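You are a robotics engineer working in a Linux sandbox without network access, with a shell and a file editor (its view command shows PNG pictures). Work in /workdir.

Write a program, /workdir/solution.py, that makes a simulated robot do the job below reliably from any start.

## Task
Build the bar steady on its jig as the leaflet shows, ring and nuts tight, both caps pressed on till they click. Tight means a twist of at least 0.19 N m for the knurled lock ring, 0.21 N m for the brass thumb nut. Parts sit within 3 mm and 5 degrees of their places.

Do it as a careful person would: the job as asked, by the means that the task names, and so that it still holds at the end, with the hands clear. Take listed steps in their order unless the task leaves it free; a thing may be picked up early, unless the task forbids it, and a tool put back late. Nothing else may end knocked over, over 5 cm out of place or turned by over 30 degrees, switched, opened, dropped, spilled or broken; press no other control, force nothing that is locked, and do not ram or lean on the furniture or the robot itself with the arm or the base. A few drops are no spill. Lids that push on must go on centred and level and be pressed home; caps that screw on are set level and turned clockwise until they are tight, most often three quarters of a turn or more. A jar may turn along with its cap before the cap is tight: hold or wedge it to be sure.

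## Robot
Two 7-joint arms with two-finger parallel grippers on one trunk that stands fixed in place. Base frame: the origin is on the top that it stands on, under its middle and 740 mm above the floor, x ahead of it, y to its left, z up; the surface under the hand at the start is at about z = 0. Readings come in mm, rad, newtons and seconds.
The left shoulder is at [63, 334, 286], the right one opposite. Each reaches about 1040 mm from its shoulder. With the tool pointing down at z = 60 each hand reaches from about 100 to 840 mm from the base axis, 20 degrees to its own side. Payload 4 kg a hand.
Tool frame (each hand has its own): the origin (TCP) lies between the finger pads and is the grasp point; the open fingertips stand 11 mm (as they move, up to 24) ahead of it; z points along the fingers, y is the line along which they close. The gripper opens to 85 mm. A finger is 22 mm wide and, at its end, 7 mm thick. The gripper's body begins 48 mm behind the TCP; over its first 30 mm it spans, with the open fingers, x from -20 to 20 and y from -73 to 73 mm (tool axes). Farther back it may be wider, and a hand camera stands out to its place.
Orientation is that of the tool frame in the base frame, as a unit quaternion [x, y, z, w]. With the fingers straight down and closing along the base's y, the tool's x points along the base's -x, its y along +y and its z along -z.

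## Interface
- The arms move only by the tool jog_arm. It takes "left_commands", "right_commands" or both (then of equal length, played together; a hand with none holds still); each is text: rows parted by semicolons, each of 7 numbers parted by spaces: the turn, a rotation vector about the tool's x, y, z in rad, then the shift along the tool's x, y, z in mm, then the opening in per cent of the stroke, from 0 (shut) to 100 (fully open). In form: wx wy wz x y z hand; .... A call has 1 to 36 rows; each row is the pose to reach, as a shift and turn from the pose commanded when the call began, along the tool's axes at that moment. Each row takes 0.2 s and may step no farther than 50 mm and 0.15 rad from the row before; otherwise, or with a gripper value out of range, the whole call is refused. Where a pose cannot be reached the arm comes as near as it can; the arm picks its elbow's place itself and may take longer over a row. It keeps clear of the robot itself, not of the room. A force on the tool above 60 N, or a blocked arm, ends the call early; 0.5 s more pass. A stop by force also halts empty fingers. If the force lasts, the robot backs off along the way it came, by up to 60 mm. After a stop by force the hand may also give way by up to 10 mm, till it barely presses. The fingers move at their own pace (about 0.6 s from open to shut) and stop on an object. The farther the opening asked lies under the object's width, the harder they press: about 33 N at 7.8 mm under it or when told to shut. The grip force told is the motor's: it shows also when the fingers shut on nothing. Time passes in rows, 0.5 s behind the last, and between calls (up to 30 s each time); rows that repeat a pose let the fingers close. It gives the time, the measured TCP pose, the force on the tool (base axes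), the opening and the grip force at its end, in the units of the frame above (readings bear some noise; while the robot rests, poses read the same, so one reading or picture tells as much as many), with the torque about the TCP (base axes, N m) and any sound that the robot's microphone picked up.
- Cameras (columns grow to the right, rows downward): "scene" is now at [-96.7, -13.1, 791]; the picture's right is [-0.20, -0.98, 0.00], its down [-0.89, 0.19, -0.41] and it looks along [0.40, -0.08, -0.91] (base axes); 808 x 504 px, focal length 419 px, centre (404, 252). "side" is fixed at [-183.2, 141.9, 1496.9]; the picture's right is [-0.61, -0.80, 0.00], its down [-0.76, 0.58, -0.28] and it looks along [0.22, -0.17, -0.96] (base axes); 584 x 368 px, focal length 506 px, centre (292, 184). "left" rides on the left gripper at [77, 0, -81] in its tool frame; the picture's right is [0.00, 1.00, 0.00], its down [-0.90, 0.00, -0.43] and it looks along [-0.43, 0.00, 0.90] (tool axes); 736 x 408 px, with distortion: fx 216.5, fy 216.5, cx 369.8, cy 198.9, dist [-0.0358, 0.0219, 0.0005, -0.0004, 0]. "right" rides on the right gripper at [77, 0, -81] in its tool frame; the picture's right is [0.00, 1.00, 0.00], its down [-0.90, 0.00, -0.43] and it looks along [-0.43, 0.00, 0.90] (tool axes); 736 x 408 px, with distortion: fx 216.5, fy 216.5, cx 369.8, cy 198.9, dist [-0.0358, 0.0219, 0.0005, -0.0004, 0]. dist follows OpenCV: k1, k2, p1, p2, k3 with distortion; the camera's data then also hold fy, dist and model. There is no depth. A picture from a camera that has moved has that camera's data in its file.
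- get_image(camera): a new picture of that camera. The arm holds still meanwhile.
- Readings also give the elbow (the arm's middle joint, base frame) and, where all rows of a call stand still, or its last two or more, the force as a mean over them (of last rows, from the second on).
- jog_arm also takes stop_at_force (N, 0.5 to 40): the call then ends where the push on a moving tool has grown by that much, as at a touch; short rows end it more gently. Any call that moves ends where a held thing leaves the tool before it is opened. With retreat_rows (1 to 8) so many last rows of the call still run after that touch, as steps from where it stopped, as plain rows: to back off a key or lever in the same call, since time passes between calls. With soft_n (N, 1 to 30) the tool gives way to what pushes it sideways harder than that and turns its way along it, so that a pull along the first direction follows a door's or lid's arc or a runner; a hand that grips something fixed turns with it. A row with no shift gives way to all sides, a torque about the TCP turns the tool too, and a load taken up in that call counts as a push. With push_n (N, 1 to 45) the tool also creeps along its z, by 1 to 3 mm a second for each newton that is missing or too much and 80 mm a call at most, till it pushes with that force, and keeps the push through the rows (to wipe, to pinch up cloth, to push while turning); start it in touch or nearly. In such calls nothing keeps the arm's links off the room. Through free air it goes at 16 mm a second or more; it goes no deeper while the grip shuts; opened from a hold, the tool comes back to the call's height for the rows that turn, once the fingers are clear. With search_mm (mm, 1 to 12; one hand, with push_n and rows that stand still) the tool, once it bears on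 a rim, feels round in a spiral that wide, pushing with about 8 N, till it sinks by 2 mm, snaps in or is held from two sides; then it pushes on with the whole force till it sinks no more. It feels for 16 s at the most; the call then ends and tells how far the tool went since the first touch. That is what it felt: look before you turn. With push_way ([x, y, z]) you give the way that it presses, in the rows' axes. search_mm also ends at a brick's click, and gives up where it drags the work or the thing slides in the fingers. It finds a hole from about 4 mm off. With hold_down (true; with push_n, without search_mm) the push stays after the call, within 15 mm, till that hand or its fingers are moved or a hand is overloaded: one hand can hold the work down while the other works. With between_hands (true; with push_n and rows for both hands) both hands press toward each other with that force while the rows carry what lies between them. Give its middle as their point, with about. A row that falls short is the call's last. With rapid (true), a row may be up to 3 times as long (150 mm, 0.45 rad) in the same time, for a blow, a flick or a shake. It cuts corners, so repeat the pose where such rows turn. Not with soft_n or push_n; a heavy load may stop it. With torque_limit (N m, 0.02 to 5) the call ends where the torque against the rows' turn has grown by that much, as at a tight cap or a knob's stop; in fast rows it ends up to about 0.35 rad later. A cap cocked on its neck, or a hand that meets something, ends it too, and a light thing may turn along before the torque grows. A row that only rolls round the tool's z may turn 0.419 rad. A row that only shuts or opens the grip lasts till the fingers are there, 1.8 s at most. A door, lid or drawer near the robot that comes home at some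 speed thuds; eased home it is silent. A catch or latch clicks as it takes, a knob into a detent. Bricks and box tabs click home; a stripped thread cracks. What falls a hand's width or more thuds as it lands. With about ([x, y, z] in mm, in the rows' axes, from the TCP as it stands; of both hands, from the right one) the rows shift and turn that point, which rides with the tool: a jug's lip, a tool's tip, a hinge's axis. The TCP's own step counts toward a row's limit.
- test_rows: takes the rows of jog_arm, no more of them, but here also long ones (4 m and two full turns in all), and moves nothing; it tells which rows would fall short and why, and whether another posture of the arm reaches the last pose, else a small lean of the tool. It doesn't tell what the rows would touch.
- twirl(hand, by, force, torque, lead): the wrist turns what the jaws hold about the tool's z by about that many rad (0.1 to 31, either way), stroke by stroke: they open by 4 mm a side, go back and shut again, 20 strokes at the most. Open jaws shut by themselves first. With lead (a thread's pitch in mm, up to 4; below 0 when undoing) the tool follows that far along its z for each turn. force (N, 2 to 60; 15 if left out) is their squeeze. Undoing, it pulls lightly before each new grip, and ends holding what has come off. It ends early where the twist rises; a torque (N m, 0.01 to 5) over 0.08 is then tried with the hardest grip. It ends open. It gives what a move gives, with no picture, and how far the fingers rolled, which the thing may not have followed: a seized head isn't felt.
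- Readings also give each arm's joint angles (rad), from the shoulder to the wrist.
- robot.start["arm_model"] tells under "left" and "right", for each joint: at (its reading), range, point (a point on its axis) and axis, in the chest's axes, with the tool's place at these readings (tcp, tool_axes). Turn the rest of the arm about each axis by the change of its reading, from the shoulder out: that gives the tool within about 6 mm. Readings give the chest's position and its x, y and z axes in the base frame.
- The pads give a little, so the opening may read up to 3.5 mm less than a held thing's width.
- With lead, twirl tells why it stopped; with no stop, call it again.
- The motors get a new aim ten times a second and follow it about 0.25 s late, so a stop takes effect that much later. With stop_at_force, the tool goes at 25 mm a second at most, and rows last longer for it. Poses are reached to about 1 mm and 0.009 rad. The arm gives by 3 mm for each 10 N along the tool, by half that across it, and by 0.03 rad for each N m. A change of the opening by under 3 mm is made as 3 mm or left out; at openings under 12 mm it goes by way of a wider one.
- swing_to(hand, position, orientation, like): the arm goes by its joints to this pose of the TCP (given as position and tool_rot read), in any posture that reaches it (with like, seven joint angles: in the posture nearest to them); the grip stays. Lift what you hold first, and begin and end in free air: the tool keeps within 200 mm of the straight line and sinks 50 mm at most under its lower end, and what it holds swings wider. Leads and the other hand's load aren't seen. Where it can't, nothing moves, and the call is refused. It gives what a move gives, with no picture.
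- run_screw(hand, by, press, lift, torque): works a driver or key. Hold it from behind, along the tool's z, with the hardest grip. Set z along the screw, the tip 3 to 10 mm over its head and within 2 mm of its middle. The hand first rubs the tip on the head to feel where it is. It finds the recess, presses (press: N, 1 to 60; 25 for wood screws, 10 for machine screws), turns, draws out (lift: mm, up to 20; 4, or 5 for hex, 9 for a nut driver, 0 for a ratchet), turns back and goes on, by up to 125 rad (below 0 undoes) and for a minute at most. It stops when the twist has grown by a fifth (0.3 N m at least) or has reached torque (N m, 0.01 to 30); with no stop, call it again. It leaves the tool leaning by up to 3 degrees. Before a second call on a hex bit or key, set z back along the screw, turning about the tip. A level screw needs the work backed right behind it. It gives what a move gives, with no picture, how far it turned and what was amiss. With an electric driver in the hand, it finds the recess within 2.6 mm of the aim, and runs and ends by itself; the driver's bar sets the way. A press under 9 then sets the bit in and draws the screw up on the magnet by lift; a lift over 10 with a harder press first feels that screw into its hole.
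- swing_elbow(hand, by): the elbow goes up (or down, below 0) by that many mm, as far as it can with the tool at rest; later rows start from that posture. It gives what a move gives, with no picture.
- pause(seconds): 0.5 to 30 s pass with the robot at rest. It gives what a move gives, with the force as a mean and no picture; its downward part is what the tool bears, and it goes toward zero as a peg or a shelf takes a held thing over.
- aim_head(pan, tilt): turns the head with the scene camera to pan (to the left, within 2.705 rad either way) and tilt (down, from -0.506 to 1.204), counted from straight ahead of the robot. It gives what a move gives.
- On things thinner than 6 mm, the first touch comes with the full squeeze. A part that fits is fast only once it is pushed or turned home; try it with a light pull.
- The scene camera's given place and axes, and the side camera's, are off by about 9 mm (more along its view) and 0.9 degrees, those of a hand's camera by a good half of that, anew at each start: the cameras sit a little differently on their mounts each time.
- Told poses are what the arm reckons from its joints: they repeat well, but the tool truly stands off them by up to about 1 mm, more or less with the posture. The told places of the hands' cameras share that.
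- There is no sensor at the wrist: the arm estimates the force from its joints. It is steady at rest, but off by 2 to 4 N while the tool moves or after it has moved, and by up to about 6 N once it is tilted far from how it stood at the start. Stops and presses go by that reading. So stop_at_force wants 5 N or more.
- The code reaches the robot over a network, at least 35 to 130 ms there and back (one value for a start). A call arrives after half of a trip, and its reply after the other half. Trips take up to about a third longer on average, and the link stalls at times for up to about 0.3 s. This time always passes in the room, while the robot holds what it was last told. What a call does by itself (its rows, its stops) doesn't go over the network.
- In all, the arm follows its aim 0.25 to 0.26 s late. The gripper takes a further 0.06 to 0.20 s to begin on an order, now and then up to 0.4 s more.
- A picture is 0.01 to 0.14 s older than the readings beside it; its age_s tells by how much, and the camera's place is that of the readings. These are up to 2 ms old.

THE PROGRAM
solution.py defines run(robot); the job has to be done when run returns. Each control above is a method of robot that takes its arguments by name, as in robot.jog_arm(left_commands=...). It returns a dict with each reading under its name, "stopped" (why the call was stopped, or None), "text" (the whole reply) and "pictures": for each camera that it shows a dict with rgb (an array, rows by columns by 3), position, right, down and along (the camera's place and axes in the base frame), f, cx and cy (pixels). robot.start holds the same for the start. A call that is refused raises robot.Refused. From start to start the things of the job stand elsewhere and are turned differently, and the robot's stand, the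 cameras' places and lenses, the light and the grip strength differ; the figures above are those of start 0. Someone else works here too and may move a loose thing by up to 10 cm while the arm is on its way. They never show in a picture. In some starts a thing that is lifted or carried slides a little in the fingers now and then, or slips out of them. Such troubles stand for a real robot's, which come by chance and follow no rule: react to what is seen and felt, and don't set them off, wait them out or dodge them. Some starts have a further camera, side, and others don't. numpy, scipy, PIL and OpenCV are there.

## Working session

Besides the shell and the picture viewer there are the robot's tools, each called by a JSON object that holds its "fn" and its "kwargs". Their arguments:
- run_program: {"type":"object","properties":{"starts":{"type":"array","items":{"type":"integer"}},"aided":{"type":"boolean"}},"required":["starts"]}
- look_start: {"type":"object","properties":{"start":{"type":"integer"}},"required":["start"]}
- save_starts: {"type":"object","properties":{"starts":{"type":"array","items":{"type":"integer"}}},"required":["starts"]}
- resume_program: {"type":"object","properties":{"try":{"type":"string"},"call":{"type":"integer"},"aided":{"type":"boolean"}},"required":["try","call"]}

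Start 0 reads:
time: 0.0
left_position: [376.5, -7.5, 256.9]
left_tool_rot: [-0.001, 1.0, 0.001, -0.001]
left_ft_force: [0.0, 0.0, 0.0]
left_moment: [0.0, 0.0, 0.0]
left_width: 85.3
left_finger_force: 0.0
left_joint angles: [0.592, 0.435, -0.335, 1.496, 0.147, 1.239, 2.194]
left_elbow: [209.0, 236.9, 668.1]
right_position: [425.7, -620.5, 290.7]
right_tool_rot: [0.0, 1.0, 0.0, 0.0]
right_ft_force: [0.0, 0.0, 0.0]
right_moment: [0.0, 0.0, 0.0]
right_width: 85.3
right_finger_force: 0.1
right_joint angles: [-0.504, 0.394, 0.255, 1.422, -0.099, 1.337, -2.377]
right_elbow: [199.6, -414.0, 674.1]
chest position: [-0.1, 0.1, 285.9]
chest axes: [[1.0, 0.0, 0.0], [0.0, 1.0, 0.0], [0.0, 0.0, 1.0]]
head pan, tilt: [-0.204, 1.152]
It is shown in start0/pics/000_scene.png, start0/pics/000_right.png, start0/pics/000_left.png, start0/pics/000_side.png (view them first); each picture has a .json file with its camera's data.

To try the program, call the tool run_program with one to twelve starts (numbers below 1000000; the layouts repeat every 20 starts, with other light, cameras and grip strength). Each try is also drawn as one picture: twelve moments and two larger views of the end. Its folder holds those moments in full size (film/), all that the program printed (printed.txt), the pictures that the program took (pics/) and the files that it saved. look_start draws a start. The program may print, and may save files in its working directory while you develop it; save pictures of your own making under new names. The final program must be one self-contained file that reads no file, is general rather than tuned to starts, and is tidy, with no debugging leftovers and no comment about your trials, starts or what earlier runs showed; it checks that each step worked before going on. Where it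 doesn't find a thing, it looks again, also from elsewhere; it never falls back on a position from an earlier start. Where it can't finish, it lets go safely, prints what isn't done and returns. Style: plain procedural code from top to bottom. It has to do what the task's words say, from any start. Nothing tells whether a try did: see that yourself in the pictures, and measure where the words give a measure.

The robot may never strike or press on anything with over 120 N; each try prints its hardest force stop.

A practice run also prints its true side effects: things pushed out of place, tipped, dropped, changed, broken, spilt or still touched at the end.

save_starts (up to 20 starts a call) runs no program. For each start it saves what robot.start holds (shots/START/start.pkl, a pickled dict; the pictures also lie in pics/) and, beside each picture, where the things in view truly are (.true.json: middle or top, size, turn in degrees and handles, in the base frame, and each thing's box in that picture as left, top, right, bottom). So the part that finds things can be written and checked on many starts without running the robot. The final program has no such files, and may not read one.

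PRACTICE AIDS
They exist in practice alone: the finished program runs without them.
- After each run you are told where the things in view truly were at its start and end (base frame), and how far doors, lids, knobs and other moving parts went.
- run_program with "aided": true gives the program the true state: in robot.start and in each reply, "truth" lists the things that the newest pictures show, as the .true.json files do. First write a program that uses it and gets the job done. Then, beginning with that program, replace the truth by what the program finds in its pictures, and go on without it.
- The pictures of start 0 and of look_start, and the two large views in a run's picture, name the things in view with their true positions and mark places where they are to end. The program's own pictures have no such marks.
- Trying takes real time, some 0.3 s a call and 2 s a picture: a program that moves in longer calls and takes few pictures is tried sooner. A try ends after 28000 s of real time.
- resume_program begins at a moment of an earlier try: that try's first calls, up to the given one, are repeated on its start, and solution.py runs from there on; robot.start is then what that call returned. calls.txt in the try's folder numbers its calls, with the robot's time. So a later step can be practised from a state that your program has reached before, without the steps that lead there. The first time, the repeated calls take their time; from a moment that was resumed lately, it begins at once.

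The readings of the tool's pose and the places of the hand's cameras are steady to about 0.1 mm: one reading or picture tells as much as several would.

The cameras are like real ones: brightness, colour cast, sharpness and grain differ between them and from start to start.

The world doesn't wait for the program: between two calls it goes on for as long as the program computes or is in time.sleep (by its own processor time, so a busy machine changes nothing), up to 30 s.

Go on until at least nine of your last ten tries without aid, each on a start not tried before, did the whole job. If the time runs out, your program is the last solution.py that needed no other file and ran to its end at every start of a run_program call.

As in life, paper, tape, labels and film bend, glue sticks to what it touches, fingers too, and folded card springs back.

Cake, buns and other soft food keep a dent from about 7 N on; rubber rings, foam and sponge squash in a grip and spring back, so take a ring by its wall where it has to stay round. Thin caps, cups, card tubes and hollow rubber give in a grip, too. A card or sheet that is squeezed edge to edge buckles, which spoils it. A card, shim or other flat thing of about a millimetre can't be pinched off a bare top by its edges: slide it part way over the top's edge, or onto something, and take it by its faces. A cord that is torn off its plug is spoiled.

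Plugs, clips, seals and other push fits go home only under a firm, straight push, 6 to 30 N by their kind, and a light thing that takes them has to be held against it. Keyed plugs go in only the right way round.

```bash
cd /workdir; ls -laR . | head -60; cat start0/pics/*.json; nproc; free -g; python3 -c "import cv2, scipy, numpy; print(cv2.__version__, scipy.__version__, numpy.__version__)"; pip list 2>/dev/null
```

```text
.:
total 16
drwxr-xr-x  4 agent agent 4096 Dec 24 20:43 .
drwxr-xr-x 22 root  root  4096 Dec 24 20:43 ..
drwxr-xr-x  2 agent agent 4096 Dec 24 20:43 pics
drwxr-xr-x  3 agent agent 4096 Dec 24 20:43 start0

./pics:
total 8
drwxr-xr-x 2 agent agent 4096 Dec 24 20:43 .
drwxr-xr-x 4 agent agent 4096 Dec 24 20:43 ..

./start0:
total 12
drwxr-xr-x 3 agent agent 4096 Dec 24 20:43 .
drwxr-xr-x 4 agent agent 4096 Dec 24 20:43 ..
drwxr-xr-x 2 agent agent 4096 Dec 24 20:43 pics

./start0/pics:
total 1688
drwxr-xr-x 2 agent agent   4096 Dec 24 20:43 .
drwxr-xr-x 3 agent agent   4096 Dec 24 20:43 ..
-rw-r--r-- 1 agent agent    270 Jan  1  1970 000_left.json
-rw-r--r-- 1 agent agent 438940 Jan  1  1970 000_left.png
-rw-r--r-- 1 agent agent    268 Jan  1  1970 000_right.json
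-rw-r--r-- 1 agent agent 362280 Jan  1  1970 000_right.png
-rw-r--r-- 1 agent agent    195 Jan  1  1970 000_scene.json
-rw-r--r-- 1 agent agent 542909 Jan  1  1970 000_scene.png
-rw-r--r-- 1 agent agent    197 Jan  1  1970 000_side.json
-rw-r--r-- 1 agent agent 350283 Jan  1  1970 000_side.png
{"position": [299.3, -8.1, 338.5], "right": [-0.0019, 1.0, 0.0031], "down": [0.9041, 0.0003, 0.4274], "along": [0.4274, 0.0037, -0.9041], "f": 216.5, "cx": 369.8, "cy": 198.9, "fy": 216.5, "dist": [-0.0358, 0.0219, 0.0005, -0.0004, 0], "model": "radial", "age_s": 0.039}{"position": [348.7, -620.8, 372.8], "right": [-0.0005, 1.0, 0.0004], "down": [0.9029, 0.0003, 0.43], "along": [0.43, 0.0007, -0.9029], "f": 216.5, "cx": 369.8, "cy": 198.9, "fy": 216.5, "dist": [-0.0358, 0.0219, 0.0005, -0.0004, 0], "model": "radial", "age_s": 0.032}{"position": [-96.7, -13.1, 791.0], "right": [-0.2028, -0.9792, 0.0], "down": [-0.8947, 0.1853, -0.4064], "along": [0.398, -0.0824, -0.9137], "f": 418.6, "cx": 404.0, "cy": 252.0, "age_s": 0.021}{"position": [-183.2, 141.9, 1496.9], "right": [-0.6054, -0.7959, 0.0], "down": [-0.7635, 0.5807, -0.2825], "along": [0.2249, -0.171, -0.9593], "f": 505.5, "cx": 292.0, "cy": 184.0, "age_s": 0.045}2
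               total        used        free      shared  buff/cache   available
Mem:               3           0           3           0           0           3
Swap:              0           0           0
4.12.0 1.16.1 2.3.5
```

View /workdir/start0/pics/000_scene.png

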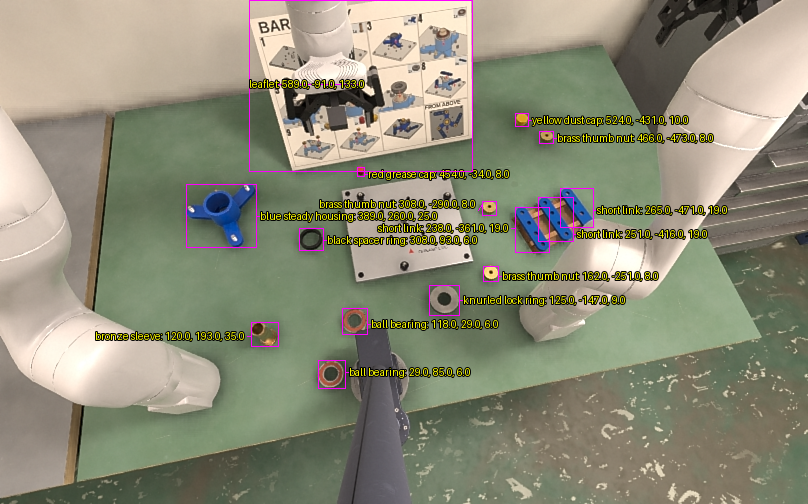

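View /workdir/start0/pics/000_right.png

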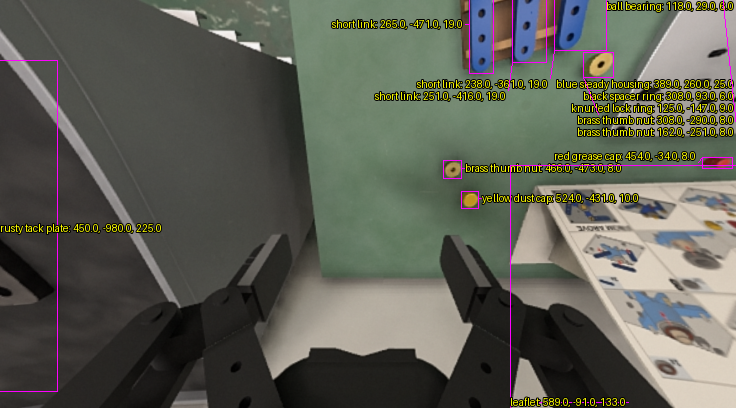

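View /workdir/start0/pics/000_left.png

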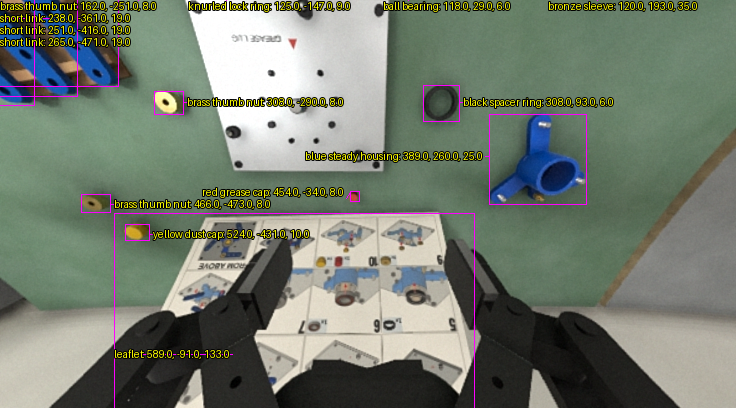

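View /workdir/start0/pics/000_side.png

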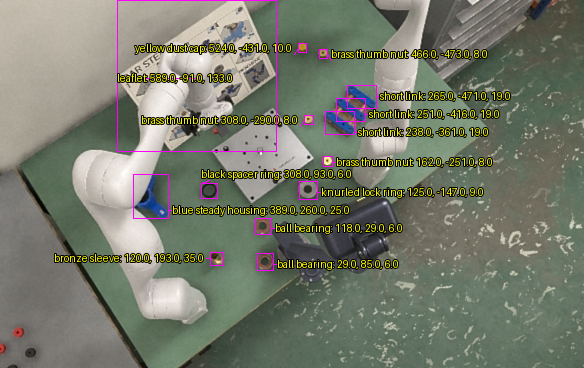

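{"fn": "save_starts", "kwargs": {"starts": [0,1,2,3,4,5,6,7,8,9,10,11,12,13,14,15,16,17,18,19]}}

```text
shots/0: start.pkl, pics/000_scene.true.json, pics/000_right.true.json, pics/000_left.true.json, pics/000_side.true.json
shots/1: start.pkl, pics/000_scene.true.json, pics/000_right.true.json, pics/000_left.true.json, pics/000_side.true.json
shots/2: start.pkl, pics/000_scene.true.json, pics/000_right.true.json, pics/000_left.true.json, pics/000_side.true.json
shots/3: start.pkl, pics/000_scene.true.json, pics/000_right.true.json, pics/000_left.true.json, pics/000_side.true.json
shots/4: start.pkl, pics/000_scene.true.json, pics/000_right.true.json, pics/000_left.true.json, pics/000_side.true.json
shots/5: start.pkl, pics/000_scene.true.json, pics/000_right.true.json, pics/000_left.true.json, pics/000_side.true.json
shots/6: start.pkl, pics/000_scene.true.json, pics/000_right.true.json, pics/000_left.true.json, pics/000_side.true.json
shots/7: start.pkl, pics/000_scene.true.json, pics/000_right.true.json, pics/000_left.true.json, pics/000_side.true.json
shots/8: start.pkl, pics/000_scene.true.json, pics/000_right.true.json, pics/000_left.true.json, pics/000_side.true.json
shots/9: start.pkl, pics/000_scene.true.json, pics/000_right.true.json, pics/000_left.true.json, pics/000_side.true.json
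shots/10: start.pkl, pics/000_scene.true.json, pics/000_right.true.json, pics/000_left.true.json, pics/000_side.true.json
shots/11: start.pkl, pics/000_scene.true.json, pics/000_right.true.json, pics/000_left.true.json, pics/000_side.true.json
shots/12: start.pkl, pics/000_scene.true.json, pics/000_right.true.json, pics/000_left.true.json, pics/000_side.true.json
shots/13: start.pkl, pics/000_scene.true.json, pics/000_right.true.json, pics/000_left.true.json, pics/000_side.true.json
shots/14: start.pkl, pics/000_scene.true.json, pics/000_right.true.json, pics/000_left.true.json, pics/000_side.true.json
shots/15: start.pkl, pics/000_scene.true.json, pics/000_right.true.json, pics/000_left.true.json, pics/000_side.true.json
shots/16: start.pkl, pics/000_scene.true.json, pics/000_right.true.json, pics/000_left.true.json, pics/000_side.true.json
shots/17: start.pkl, pics/000_scene.true.json, pics/000_right.true.json, pics/000_left.true.json, pics/000_side.true.json
shots/18: start.pkl, pics/000_scene.true.json, pics/000_right.true.json, pics/000_left.true.json, pics/000_side.true.json
shots/19: start.pkl, pics/000_scene.true.json, pics/000_right.true.json, pics/000_left.true.json, pics/000_side.true.json
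```

```bash
cd /workdir; ls -R shots/0 shots/1; cat shots/0/pics/000_scene.true.json; echo; cat shots/0/pics/000_left.true.json; python3 -c "
import pickle
d=pickle.load(open('shots/0/start.pkl','rb'))
for k,v in d.items():
    if k=='pictures':
        for c,p in v.items(): print(c,{a:(b.shape if hasattr(b,'shape') and b.ndim>1 else b) for a,b in p.items()})
    else: print(k,repr(v))
"
```

```text
shots/0:
pics
start.pkl

shots/0/pics:
000_left.json
000_left.png
000_left.true.json
000_right.json
000_right.png
000_right.true.json
000_scene.json
000_scene.png
000_scene.true.json
000_side.json
000_side.png
000_side.true.json

shots/1:
pics
start.pkl

shots/1/pics:
000_left.json
000_left.png
000_left.true.json
000_right.json
000_right.png
000_right.true.json
000_scene.json
000_scene.png
000_scene.true.json
000_side.json
000_side.png
000_side.true.json
{"time_s": 0.0, "things": [{"name": "bronze sleeve", "centre": [120.0, 193.0, 35.0], "size": [32.0, 32.0, 70.0], "yaw": 140.0, "tilt": 0, "foot_top_z": [0.0, 70.0], "box": [251, 322, 278, 346]}, {"name": "blue steady housing", "centre": [389.0, 260.0, 25.0], "size": [149.0, 142.0, 50.0], "yaw": 105.0, "tilt": 0, "foot_top_z": [0.0, 50.0], "box": [186, 184, 256, 247]}, {"name": "ball bearing", "centre": [118.0, 29.0, 6.0], "size": [47.0, 47.0, 12.0], "yaw": -149.0, "tilt": 0, "foot_top_z": [0.0, 12.0], "box": [342, 308, 367, 334]}, {"name": "ball bearing", "centre": [29.0, 85.0, 6.0], "size": [47.0, 47.0, 12.0], "yaw": -5.0, "tilt": 0, "foot_top_z": [0.0, 12.0], "box": [318, 360, 345, 388]}, {"name": "black spacer ring", "centre": [308.0, 93.0, 6.0], "size": [47.0, 47.0, 12.0], "yaw": 25.0, "tilt": 0, "foot_top_z": [0.0, 12.0], "box": [299, 228, 323, 250]}, {"name": "short link", "centre": [238.0, -361.0, 19.0], "size": [107.0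, 25.0, 8.0], "yaw": 14.0, "tilt": 0, "foot_top_z": [15.0, 23.0], "box": [515, 207, 549, 252]}, {"name": "short link", "centre": [251.0, -416.0, 19.0], "size": [107.0, 25.0, 8.0], "yaw": 14.0, "tilt": 0, "foot_top_z": [15.0, 23.0], "box": [538, 197, 573, 241]}, {"name": "short link", "centre": [265.0, -471.0, 19.0], "size": [107.0, 25.0, 8.0], "yaw": 14.0, "tilt": 0, "foot_top_z": [15.0, 23.0], "box": [560, 188, 593, 227]}, {"name": "knurled lock ring", "centre": [125.0, -147.0, 9.0], "size": [56.0, 56.0, 18.0], "yaw": 95.0, "tilt": 0, "foot_top_z": [0.0, 18.0], "box": [429, 285, 459, 315]}, {"name": "brass thumb nut", "centre": [308.0, -290.0, 8.0], "size": [28.0, 28.0, 16.0], "yaw": -162.0, "tilt": 0, "foot_top_z": [0.0, 16.0], "box": [482, 201, 496, 215]}, {"name": "brass thumb nut", "centre": [162.0, -251.0, 8.0], "size": [28.0, 28.0, 16.0], "yaw": -123.0, "tilt": 0, "foot_top_z": [0.0, 16.0], "box": [483, 266, 498, 281]}, {"name": "brass thumb nut", "centre": [466.0, -473.0, 8.0], "size": [28.0, 28.0, 16.0], "yaw": 2.0, "tilt": 0, "foot_top_z": [0.0, 16.0], "box": [539, 131, 553, 143]}, {"name": "yellow dust cap", "centre": [524.0, -431.0, 10.0], "size": [27.0, 26.0, 20.0], "yaw": 34.0, "tilt": 0, "foot_top_z": [0.0, 20.0], "box": [515, 113, 528, 126]}, {"name": "red grease cap", "centre": [454.0, -34.0, 8.0], "size": [14.0, 14.0, 15.0], "yaw": -36.0, "tilt": 0, "foot_top_z": [0.0, 15.0], "box": [357, 167, 364, 176]}, {"name": "leaflet", "centre": [589.0, -91.0, 133.0], "size": [420.0, 193.0, 265.0], "yaw": -88.0, "tilt": 0, "foot_top_z": [0.0, 265.0], "box": [249, 0, 472, 171]}, {"name": "rusty tack plate", "centre": [450.0, -980.0, 225.0], "size": [160.0, 110.0, 10.0], "yaw": 0.0, "tilt": 0, "foot_top_z": [220.0, 230.0]}]}
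{"time_s": 0.0, "things": [{"name": "bronze sleeve", "centre": [120.0, 193.0, 35.0], "size": [32.0, 32.0, 70.0], "yaw": 140.0, "tilt": 0, "foot_top_z": [0.0, 70.0], "box": [548, -165, 646, -76]}, {"name": "blue steady housing", "centre": [389.0, 260.0, 25.0], "size": [149.0, 142.0, 50.0], "yaw": 105.0, "tilt": 0, "foot_top_z": [0.0, 50.0], "box": [489, 114, 586, 204]}, {"name": "ball bearing", "centre": [118.0, 29.0, 6.0], "size": [47.0, 47.0, 12.0], "yaw": -149.0, "tilt": 0, "foot_top_z": [0.0, 12.0], "box": [383, -132, 433, -61]}, {"name": "ball bearing", "centre": [29.0, 85.0, 6.0], "size": [47.0, 47.0, 12.0], "yaw": -5.0, "tilt": 0, "foot_top_z": [0.0, 12.0]}, {"name": "black spacer ring", "centre": [308.0, 93.0, 6.0], "size": [47.0, 47.0, 12.0], "yaw": 25.0, "tilt": 0, "foot_top_z": [0.0, 12.0], "box": [423, 85, 459, 121]}, {"name": "short link", "centre": [238.0, -361.0, 19.0], "size": [107.0, 25.0, 8.0], "yaw": 14.0, "tilt": 0, "foot_top_z": [15.0, 23.0], "box": [-17, -53, 118, 86]}, {"name": "short link", "centre": [251.0, -416.0, 19.0], "size": [107.0, 25.0, 8.0], "yaw": 14.0, "tilt": 0, "foot_top_z": [15.0, 23.0], "box": [-88, -48, 77, 96]}, {"name": "short link", "centre": [265.0, -471.0, 19.0], "size": [107.0, 25.0, 8.0], "yaw": 14.0, "tilt": 0, "foot_top_z": [15.0, 23.0], "box": [-169, -46, 34, 105]}, {"name": "knurled lock ring", "centre": [125.0, -147.0, 9.0], "size": [56.0, 56.0, 18.0], "yaw": 95.0, "tilt": 0, "foot_top_z": [0.0, 18.0], "box": [188, -145, 265, -52]}, {"name": "brass thumb nut", "centre": [308.0, -290.0, 8.0], "size": [28.0, 28.0, 16.0], "yaw": -162.0, "tilt": 0, "foot_top_z": [0.0, 16.0], "box": [154, 91, 183, 114]}, {"name": "brass thumb nut", "centre": [162.0, -251.0, 8.0], "size": [28.0, 28.0, 16.0], "yaw": -123.0, "tilt": 0, "foot_top_z":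 [0.0, 16.0], "box": [113, -84, 164, -28]}, {"name": "brass thumb nut", "centre": [466.0, -473.0, 8.0], "size": [28.0, 28.0, 16.0], "yaw": 2.0, "tilt": 0, "foot_top_z": [0.0, 16.0], "box": [81, 194, 110, 212]}, {"name": "yellow dust cap", "centre": [524.0, -431.0, 10.0], "size": [27.0, 26.0, 20.0], "yaw": 34.0, "tilt": 0, "foot_top_z": [0.0, 20.0], "box": [125, 224, 149, 240]}, {"name": "red grease cap", "centre": [454.0, -34.0, 8.0], "size": [14.0, 14.0, 15.0], "yaw": -36.0, "tilt": 0, "foot_top_z": [0.0, 15.0], "box": [350, 191, 359, 201]}, {"name": "leaflet", "centre": [589.0, -91.0, 133.0], "size": [420.0, 193.0, 265.0], "yaw": -88.0, "tilt": 0, "foot_top_z": [0.0, 265.0], "box": [114, 213, 474, 499]}, {"name": "rusty tack plate", "centre": [450.0, -980.0, 225.0], "size": [160.0, 110.0, 10.0], "yaw": 0.0, "tilt": 0, "foot_top_z": [220.0, 230.0]}]}stopped None
text 'time: 0.0\nleft_position: [376.5, -7.5, 256.9]\nleft_tool_rot: [-0.001, 1.0, 0.001, -0.001]\nleft_ft_force: [0.0, 0.0, 0.0]\nleft_moment: [0.0, 0.0, 0.0]\nleft_width: 85.3\nleft_finger_force: 0.0\nleft_joint angles: [0.592, 0.435, -0.335, 1.496, 0.147, 1.239, 2.194]\nleft_elbow: [209.0, 236.9, 668.1]\nright_position: [425.7, -620.5, 290.7]\nright_tool_rot: [0.0, 1.0, 0.0, 0.0]\nright_ft_force: [0.0, 0.0, 0.0]\nright_moment: [0.0, 0.0, 0.0]\nright_width: 85.3\nright_finger_force: 0.1\nright_joint angles: [-0.504, 0.394, 0.255, 1.422, -0.099, 1.337, -2.377]\nright_elbow: [199.6, -414.0, 674.1]\nchest position: [-0.1, 0.1, 285.9]\nchest axes: [[1.0, 0.0, 0.0], [0.0, 1.0, 0.0], [0.0, 0.0, 1.0]]\nhead pan, tilt: [-0.204, 1.152]'
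time 0.0
left_position [376.5, -7.5, 256.9]
left_tool_rot [-0.001, 1.0, 0.001, -0.001]
left_ft_force [0.0, 0.0, 0.0]
left_moment [0.0, 0.0, 0.0]
left_width 85.3
left_finger_force 0.0
left_joint angles [0.592, 0.435, -0.335, 1.496, 0.147, 1.239, 2.194]
left_elbow [209.0, 236.9, 668.1]
right_position [425.7, -620.5, 290.7]
right_tool_rot [0.0, 1.0, 0.0, 0.0]
right_ft_force [0.0, 0.0, 0.0]
right_moment [0.0, 0.0, 0.0]
right_width 85.3
right_finger_force 0.1
right_joint angles [-0.504, 0.394, 0.255, 1.422, -0.099, 1.337, -2.377]
right_elbow [199.6, -414.0, 674.1]
chest position [-0.1, 0.1, 285.9]
chest axes [[1.0, 0.0, 0.0], [0.0, 1.0, 0.0], [0.0, 0.0, 1.0]]
head pan, tilt [-0.204, 1.152]
scene {'position': array([-96.7, -13.1, 791. ]), 'right': array([-0.2028, -0.9792,  0.    ]), 'down': array([-0.8947,  0.1853, -0.4064]), 'along': array([ 0.398 , -0.0824, -0.9137]), 'f': 418.6, 'cx': 404.0, 'cy': 252.0, 'age_s': 0.021, 'rgb': (504, 808, 3)}
right {'position': array([ 348.7, -620.8,  372.8]), 'right': array([-5.e-04,  1.e+00,  4.e-04]), 'down': array([9.029e-01, 3.000e-04, 4.300e-01]), 'along': array([ 4.300e-01,  7.000e-04, -9.029e-01]), 'f': 216.5, 'cx': 369.8, 'cy': 198.9, 'fy': 216.5, 'dist': array([-0.0358,  0.0219,  0.0005, -0.0004,  0.    ]), 'model': 'radial', 'age_s': 0.032, 'rgb': (408, 736, 3)}
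left {'position': array([299.3,  -8.1, 338.5]), 'right': array([-0.0019,  1.    ,  0.0031]), 'down': array([9.041e-01, 3.000e-04, 4.274e-01]), 'along': array([ 0.4274,  0.0037, -0.9041]), 'f': 216.5, 'cx': 369.8, 'cy': 198.9, 'fy': 216.5, 'dist': array([-0.0358,  0.0219,  0.0005, -0.0004,  0.    ]), 'model': 'radial', 'age_s': 0.039, 'rgb': (408, 736, 3)}
side {'position': array([-183.2,  141.9, 1496.9]), 'right': array([-0.6054, -0.7959,  0.    ]), 'down': array([-0.7635,  0.5807, -0.2825]), 'along': array([ 0.2249, -0.171 , -0.9593]), 'f': 505.5, 'cx': 292.0, 'cy': 184.0, 'age_s': 0.045, 'rgb': (368, 584, 3)}
arm_model {'left': {'at': [0.59236, 0.43459, -0.33475, 1.49487, 0.14643, 1.23971, 2.19405], 'range': [[-3.05433, 3.05433], [-2.19911, 2.19911], [-3.05433, 3.05433], [0.03491, 2.53073], [-3.05433, 3.05433], [-2.04204, 2.04204], [-3.05433, 3.05433]], 'point': [[60.0, 330.0, -128.3], [63.0, 334.5, 0.0], [140.1, 290.3, 190.9], [208.6, 236.9, 382.6], [318.8, 73.2, 315.1], [377.1, -8.1, 280.4], [376.6, -7.9, 112.9]], 'axis': [[0.0, 0.0, -1.0], [0.5583, 0.8296, 0.0], [0.3493, -0.2351, 0.907], [0.7746, 0.6172, -0.1383], [0.5523, -0.7665, -0.3278], [0.8113, 0.5847, -0.0005], [-0.0021, 0.002, -1.0]], 'slides': [False, False, False, False, False, False, False], 'tcp': [376.4, -7.6, -29.1], 'tool_axes': [[-1.0, -0.0012, 0.0021], [-0.0012, 1.0, 0.002], [-0.0021, 0.002, -1.0]]}, 'right': {'at': [-0.5044, 0.39479, 0.25534, 1.42244, -0.10001, 1.3364, -2.37766], 'range': [[-3.05433, 3.05433], [-2.19911, 2.19911], [-3.05433, 3.05433], [0.03491, 2.53073], [-3.05433, 3.05433], [-2.04204, 2.04204], [-3.05433, 3.05433]], 'point': [[60.0, -330.0, -128.3], [57.4, -334.7, 0.0], [125.2, -379.4, 194.2], [200.3, -413.8, 387.8], [351.0, -549.4, 338.9], [425.5, -620.6, 314.4], [425.7, -620.5,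 146.9]], 'axis': [[0.0, 0.0, 1.0], [0.4832, 0.8755, 0.0], [-0.3367, 0.1858, -0.9231], [0.6717, 0.7344, -0.0971], [-0.7024, 0.673, 0.2316], [0.6918, 0.7221, 0.0], [-0.0004, 0.0005, 1.0]], 'slides': [False, False, False, False, False, False, False], 'tcp': [425.7, -620.6, 4.9], 'tool_axes': [[-1.0, 0.0, -0.0004], [0.0, 1.0, -0.0005], [0.0004, -0.0005, -1.0]]}}
```

```bash
cd /workdir; mkdir -p tmp; python3 -c "
from PIL import Image
import numpy as np
for k in range(4):
    ims=[Image.open(f'shots/{i}/pics/000_scene.png') for i in range(k*6,min(20,k*6+6))]
    W=Image.new('RGB',(808*2,504*3))
    for j,im in enumerate(ims): W.paste(im,((j%2)*808,(j//2)*504))
    W.save(f'tmp/scenes{k}.png')
"
python3 - <<'E'
import json,glob,pickle
for i in range(20):
    t=json.load(open(f'/workdir/shots/{i}/pics/000_scene.true.json'))
    d=pickle.load(open(f'/workdir/shots/{i}/start.pkl','rb'))
    print(i,d['left_position'],d['right_position'],d['chest position'],d['head pan, tilt'],list(d['pictures']))
    print('   ','; '.join(f"{x['name'].split()[-1]} {x['centre'][0]:.0f},{x['centre'][1]:.0f},{x['centre'][2]:.0f} y{x['yaw']:.0f}" for x in t['things']))
E
```

```text
0 [376.5, -7.5, 256.9] [425.7, -620.5, 290.7] [-0.1, 0.1, 285.9] [-0.204, 1.152] ['scene', 'right', 'left', 'side']
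    sleeve 120,193,35 y140; housing 389,260,25 y105; bearing 118,29,6 y-149; bearing 29,85,6 y-5; ring 308,93,6 y25; link 238,-361,19 y14; link 251,-416,19 y14; link 265,-471,19 y14; ring 125,-147,9 y95; nut 308,-290,8 y-162; nut 162,-251,8 y-123; nut 466,-473,8 y2; cap 524,-431,10 y34; cap 454,-34,8 y-36; leaflet 589,-91,133 y-88; plate 450,-980,225 y0
1 [541.7, -36.7, 294.2] [411.1, -629.9, 270.4] [-0.1, -0.1, 285.7] [-0.356, 1.197] ['scene', 'right', 'left', 'side']
    sleeve 304,-269,35 y126; housing 339,231,25 y-10; bearing 179,243,6 y13; bearing 80,-68,6 y-121; ring 232,87,6 y-48; link 321,-340,19 y4; link 326,-397,19 y4; link 330,-453,19 y4; ring 169,-408,9 y10; nut 179,-601,8 y59; nut 273,-541,8 y40; cap 72,-203,10 y179; cap 135,77,8 y-97; leaflet 532,-103,133 y-88; plate 400,-980,225 y0; rest 326,-397,8 y4
2 [372.7, -53.6, 347.2] [425.5, -487.8, 304.8] [0.1, -0.1, 285.8] [-0.099, 1.11] ['scene', 'right', 'left', 'side']
    sleeve 239,100,35 y-1; housing 476,214,25 y-163; bearing 397,60,6 y144; bearing 272,368,6 y152; ring 151,192,6 y-30; link 338,-297,19 y-1; link 337,-354,19 y-1; link 335,-411,19 y-1; ring 95,-72,9 y179; nut 395,-583,8 y83; nut 428,-271,8 y127; nut 95,-509,8 y161; cap 212,-398,10 y-17; cap 138,10,8 y-175; rest 337,-354,8 y-1; leaflet 577,-168,133 y-90
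3 [371.3, -59.5, 339.8] [457.0, -526.9, 340.8] [-0.1, 0.1, 285.9] [-0.059, 1.077] ['scene', 'right', 'left', 'side']
    sleeve 456,-173,35 y154; housing 396,239,25 y-102; bearing 285,71,6 y-47; bearing 195,166,6 y-16; ring 187,366,6 y76; link 331,-310,19 y0; link 331,-367,19 y0; link 330,-424,19 y0; ring 110,-159,9 y-102; nut 436,-232,8 y-9; nut 128,-541,8 y-143; nut 435,-562,8 y-89; cap 148,-243,10 y0; cap 314,-261,8 y76; leaflet 603,-170,133 y-90; rest 331,-367,8 y0
4 [450.9, -91.0, 255.6] [411.5, -472.8, 335.5] [-0.1, -0.0, 285.8] [-0.23, 1.204] ['scene', 'right', 'left', 'side']
    sleeve 190,191,35 y139; housing 324,160,25 y-111; bearing 117,35,6 y141; bearing 27,223,6 y97; ring 108,219,6 y120; link 317,-379,19 y11; link 328,-435,19 y11; link 339,-491,19 y11; ring 196,-380,9 y-157; nut 41,-222,8 y-30; nut 87,-424,8 y10; nut 389,-303,8 y114; cap 194,-599,10 y-104; cap 240,34,8 y8; leaflet 557,-139,133 y-90; rest 328,-435,8 y11
5 [541.1, -48.9, 283.2] [409.6, -631.4, 289.6] [-0.2, -0.0, 285.8] [-0.358, 1.152] ['scene', 'right', 'left', 'side']
    sleeve 433,-192,35 y130; housing 500,137,25 y-33; bearing 122,-168,6 y127; bearing 301,4,6 y110; ring 83,144,6 y140; link 328,-428,19 y-19; link 309,-482,19 y-19; link 290,-536,19 y-19; ring 171,-494,9 y-59; nut 150,-316,8 y-148; nut 217,-664,8 y68; nut 164,-394,8 y-46; cap 422,-578,10 y-173; cap 416,-426,8 y-148; leaflet 583,-261,133 y-86; rest 309,-482,8 y-19
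6 [543.5, 6.4, 292.9] [402.6, -528.0, 352.5] [0.0, -0.1, 285.7] [-0.208, 1.136] ['scene', 'right', 'left', 'side']
    sleeve 423,79,35 y-40; housing 445,233,25 y103; bearing 118,-45,6 y-109; bearing 105,116,6 y112; ring 311,340,6 y-5; link 308,-289,19 y14; link 322,-344,19 y14; link 336,-399,19 y14; ring 438,-515,9 y-56; nut 158,-130,8 y41; nut 106,-403,8 y173; nut 439,-311,8 y99; cap 456,-410,10 y164; cap 220,184,8 y-78; leaflet 600,-94,133 y-86; rest 322,-344,8 y14
7 [543.3, -17.1, 326.7] [381.0, -511.9, 314.4] [-0.1, -0.1, 285.8] [-0.15, 1.094] ['scene', 'right', 'left', 'side']
    sleeve 98,-243,35 y74; housing 374,225,25 y-147; bearing 101,-129,6 y72; bearing 144,128,6 y4; ring 168,369,6 y-10; link 388,-317,19 y-15; link 374,-372,19 y-15; link 359,-428,19 y-15; ring 197,-553,9 y-178; nut 234,-332,8 y111; nut 262,-275,8 y95; nut 178,-350,8 y-82; cap 354,-499,10 y-48; cap 249,62,8 y-86; leaflet 615,-31,133 y-92; rest 374,-372,8 y-15
8 [540.7, -51.1, 303.4] [469.8, -508.0, 320.4] [0.0, 0.0, 285.8] [-0.452, 1.201] ['scene', 'right', 'left', 'side']
    sleeve 108,-237,35 y-22; housing 156,-9,25 y-92; bearing 270,171,6 y103; bearing 396,-38,6 y96; ring 112,191,6 y-86; link 409,-365,19 y-5; link 404,-422,19 y-5; link 398,-479,19 y-5; ring 183,-586,9 y163; nut 37,-238,8 y153; nut 131,-399,8 y175; nut 273,-359,8 y154; cap 368,-585,10 y159; cap 256,63,8 y138; leaflet 606,-208,133 y-86; rest 404,-422,8 y-5
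9 [375.6, -16.8, 341.2] [207.0, -781.5, 287.4] [0.1, 0.0, 285.8] [-0.382, 1.045] ['scene', 'right', 'left', 'side']
    sleeve 69,-188,35 y-10; housing 355,186,25 y8; bearing 283,21,6 y96; bearing 202,72,6 y52; ring 202,-13,6 y57; link 368,-435,19 y-8; link 360,-491,19 y-8; link 352,-548,19 y-8; ring 177,-707,9 y-69; nut 321,-365,8 y-83; nut 94,-479,8 y123; nut 303,-696,8 y-41; cap 188,-469,10 y-127; cap 436,-254,8 y179; leaflet 590,-192,133 y-100; plate 450,-1080,225 y0
10 [537.7, 80.6, 330.1] [441.9, -316.8, 280.8] [-0.2, -0.1, 285.9] [-0.262, 1.201] ['scene', 'right', 'left', 'side']
    sleeve 206,313,35 y37; housing 394,217,25 y92; bearing 230,90,6 y-50; bearing 284,427,6 y78; ring 128,172,6 y-78; link 335,-334,19 y-10; link 325,-391,19 y-10; link 315,-447,19 y-10; ring 189,-288,9 y125; nut 89,-145,8 y-34; nut 303,-545,8 y-102; nut 370,-273,8 y76; cap 475,-356,10 y-126; cap 458,-196,8 y-103; leaflet 588,-28,133 y-89; rest 325,-391,8 y-10
11 [536.6, -84.9, 314.6] [442.9, -608.3, 277.7] [-0.1, -0.0, 285.7] [-0.401, 1.021] ['scene', 'right', 'left', 'side']
    sleeve 101,-146,35 y-139; housing 331,230,25 y-6; bearing 117,-75,6 y154; bearing 117,101,6 y-64; ring 278,-10,6 y103; link 258,-381,19 y-9; link 249,-437,19 y-9; link 240,-494,19 y-9; ring 123,-419,9 y104; nut 428,-373,8 y-149; nut 345,-537,8 y-43; nut 256,-597,8 y-157; cap 304,-727,10 y99; cap 439,-227,8 y-21; leaflet 599,-296,133 y-83; rest 249,-437,8 y-9
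12 [371.7, -55.6, 251.7] [424.6, -621.6, 307.8] [-0.1, -0.1, 285.9] [-0.148, 1.175] ['scene', 'right', 'left', 'side']
    sleeve 248,297,35 y-163; housing 367,270,25 y-100; bearing 359,426,6 y59; bearing 213,141,6 y-64; ring 53,193,6 y-151; link 348,-305,19 y-28; link 322,-356,19 y-28; link 295,-406,19 y-28; ring 68,-235,9 y16; nut 115,-555,8 y116; nut 356,-476,8 y78; nut 415,-515,8 y-92; cap 442,-292,10 y-44; cap 138,-57,8 y47; leaflet 598,-184,133 y-85; plate 450,-980,225 y0
13 [403.6, 526.5, 314.6] [374.0, 39.5, 270.8] [-0.0, -0.1, 285.7] [0.641, 1.098] ['scene', 'right', 'left', 'side']
    sleeve 379,504,35 y100; housing 482,290,25 y-34; bearing 315,417,6 y145; bearing 217,323,6 y-42; ring 627,518,6 y110; link 114,-65,19 y-48; link 72,-104,19 y-48; link 29,-142,19 y-48; ring -98,152,9 y-168; nut 191,-3,8 y-46; nut 267,-133,8 y81; nut 10,135,8 y147; cap 63,192,10 y112; cap 114,236,8 y165; leaflet 551,-26,133 y-134; rest 72,-104,8 y-48
14 [368.7, -73.6, 352.7] [413.3, -629.0, 288.2] [-0.0, 0.1, 285.6] [-0.257, 1.143] ['scene', 'right', 'left', 'side']
    sleeve 247,-317,35 y-27; housing 387,301,25 y-25; bearing 266,114,6 y139; bearing 94,-78,6 y-158; ring 106,199,6 y-78; link 394,-352,19 y-2; link 392,-409,19 y-2; link 391,-466,19 y-2; ring 175,-569,9 y64; nut 300,-427,8 y160; nut 470,-256,8 y-55; nut 172,-440,8 y-48; cap 173,-364,10 y126; cap 374,-258,8 y-56; leaflet 605,-83,133 y-90; plate 450,-980,225 y0
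15 [429.2, 497.0, 332.5] [373.5, 39.2, 274.8] [-0.0, -0.0, 285.7] [0.803, 1.201] ['scene', 'right', 'left', 'side']
    sleeve 268,473,35 y-159; housing 235,656,25 y175; bearing -19,779,6 y132; bearing 3,211,6 y-4; ring 33,427,6 y-32; link 125,59,19 y24; link 148,7,19 y24; link 170,-45,19 y24; ring -107,-45,9 y-157; nut 309,-105,8 y-128; nut -41,132,8 y-165; nut -64,-145,8 y-149; cap 155,-131,10 y-116; cap 79,564,8 y23; leaflet 439,335,133 y-95; rest 148,7,8 y24
16 [373.7, -43.7, 275.3] [400.3, -483.1, 296.2] [-0.1, 0.0, 285.9] [-0.101, 1.138] ['scene', 'right', 'left', 'side']
    sleeve 141,-193,35 y-174; housing 485,265,25 y17; bearing 329,339,6 y120; bearing 235,290,6 y-7; ring 307,95,6 y-154; link 283,-280,19 y3; link 286,-336,19 y3; link 289,-393,19 y3; ring 131,43,9 y42; nut 404,-311,8 y58; nut 181,-308,8 y-105; nut 187,-427,8 y-61; cap 375,-561,10 y172; cap 32,169,8 y-41; leaflet 588,-117,133 y-89; rest 286,-336,8 y3
17 [592.1, -30.9, 251.2] [397.0, -540.3, 316.6] [-0.0, -0.0, 285.8] [-0.246, 1.059] ['scene', 'right', 'left', 'side']
    sleeve 248,282,35 y149; housing 382,225,25 y2; bearing 460,27,6 y97; bearing 148,147,6 y-11; ring 242,196,6 y66; link 370,-283,19 y1; link 371,-340,19 y1; link 372,-397,19 y1; ring 311,46,9 y159; nut 385,-477,8 y-22; nut 269,-414,8 y-19; nut 188,-495,8 y-4; cap 287,-517,10 y105; cap 161,28,8 y-146; leaflet 623,-88,133 y-90; rest 371,-340,8 y1
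18 [417.6, 625.8, 282.5] [371.6, 56.4, 318.5] [-0.1, 0.1, 285.7] [0.621, 1.201] ['scene', 'right', 'left', 'side']
    sleeve -4,585,35 y27; housing 129,489,25 y108; bearing 333,246,6 y59; bearing 207,345,6 y82; ring 139,686,6 y-98; link 248,-2,19 y-34; link 216,-49,19 y-34; link 184,-97,19 y-34; ring -16,91,9 y-97; nut 148,-219,8 y156; nut -25,-164,8 y-24; nut 339,-138,8 y-153; cap 83,-84,10 y-53; cap 277,542,8 y56; leaflet 490,113,133 y-87; rest 216,-49,8 y-34
19 [537.6, -80.4, 293.6] [407.4, -632.9, 291.0] [-0.0, 0.0, 285.5] [0.056, 1.096] ['scene', 'right', 'left', 'side']
    sleeve 447,-132,35 y159; housing 314,171,25 y-85; bearing 237,35,6 y-44; bearing 133,-24,6 y5; ring 41,112,6 y51; link 375,-350,19 y3; link 379,-407,19 y3; link 382,-464,19 y3; ring 95,-113,9 y-19; nut 435,-210,8 y-124; nut 158,-295,8 y-20; nut 266,-521,8 y157; cap 407,-562,10 y-166; cap 99,30,8 y170; leaflet 586,-107,133 y-88; rest 379,-407,8 y3
```

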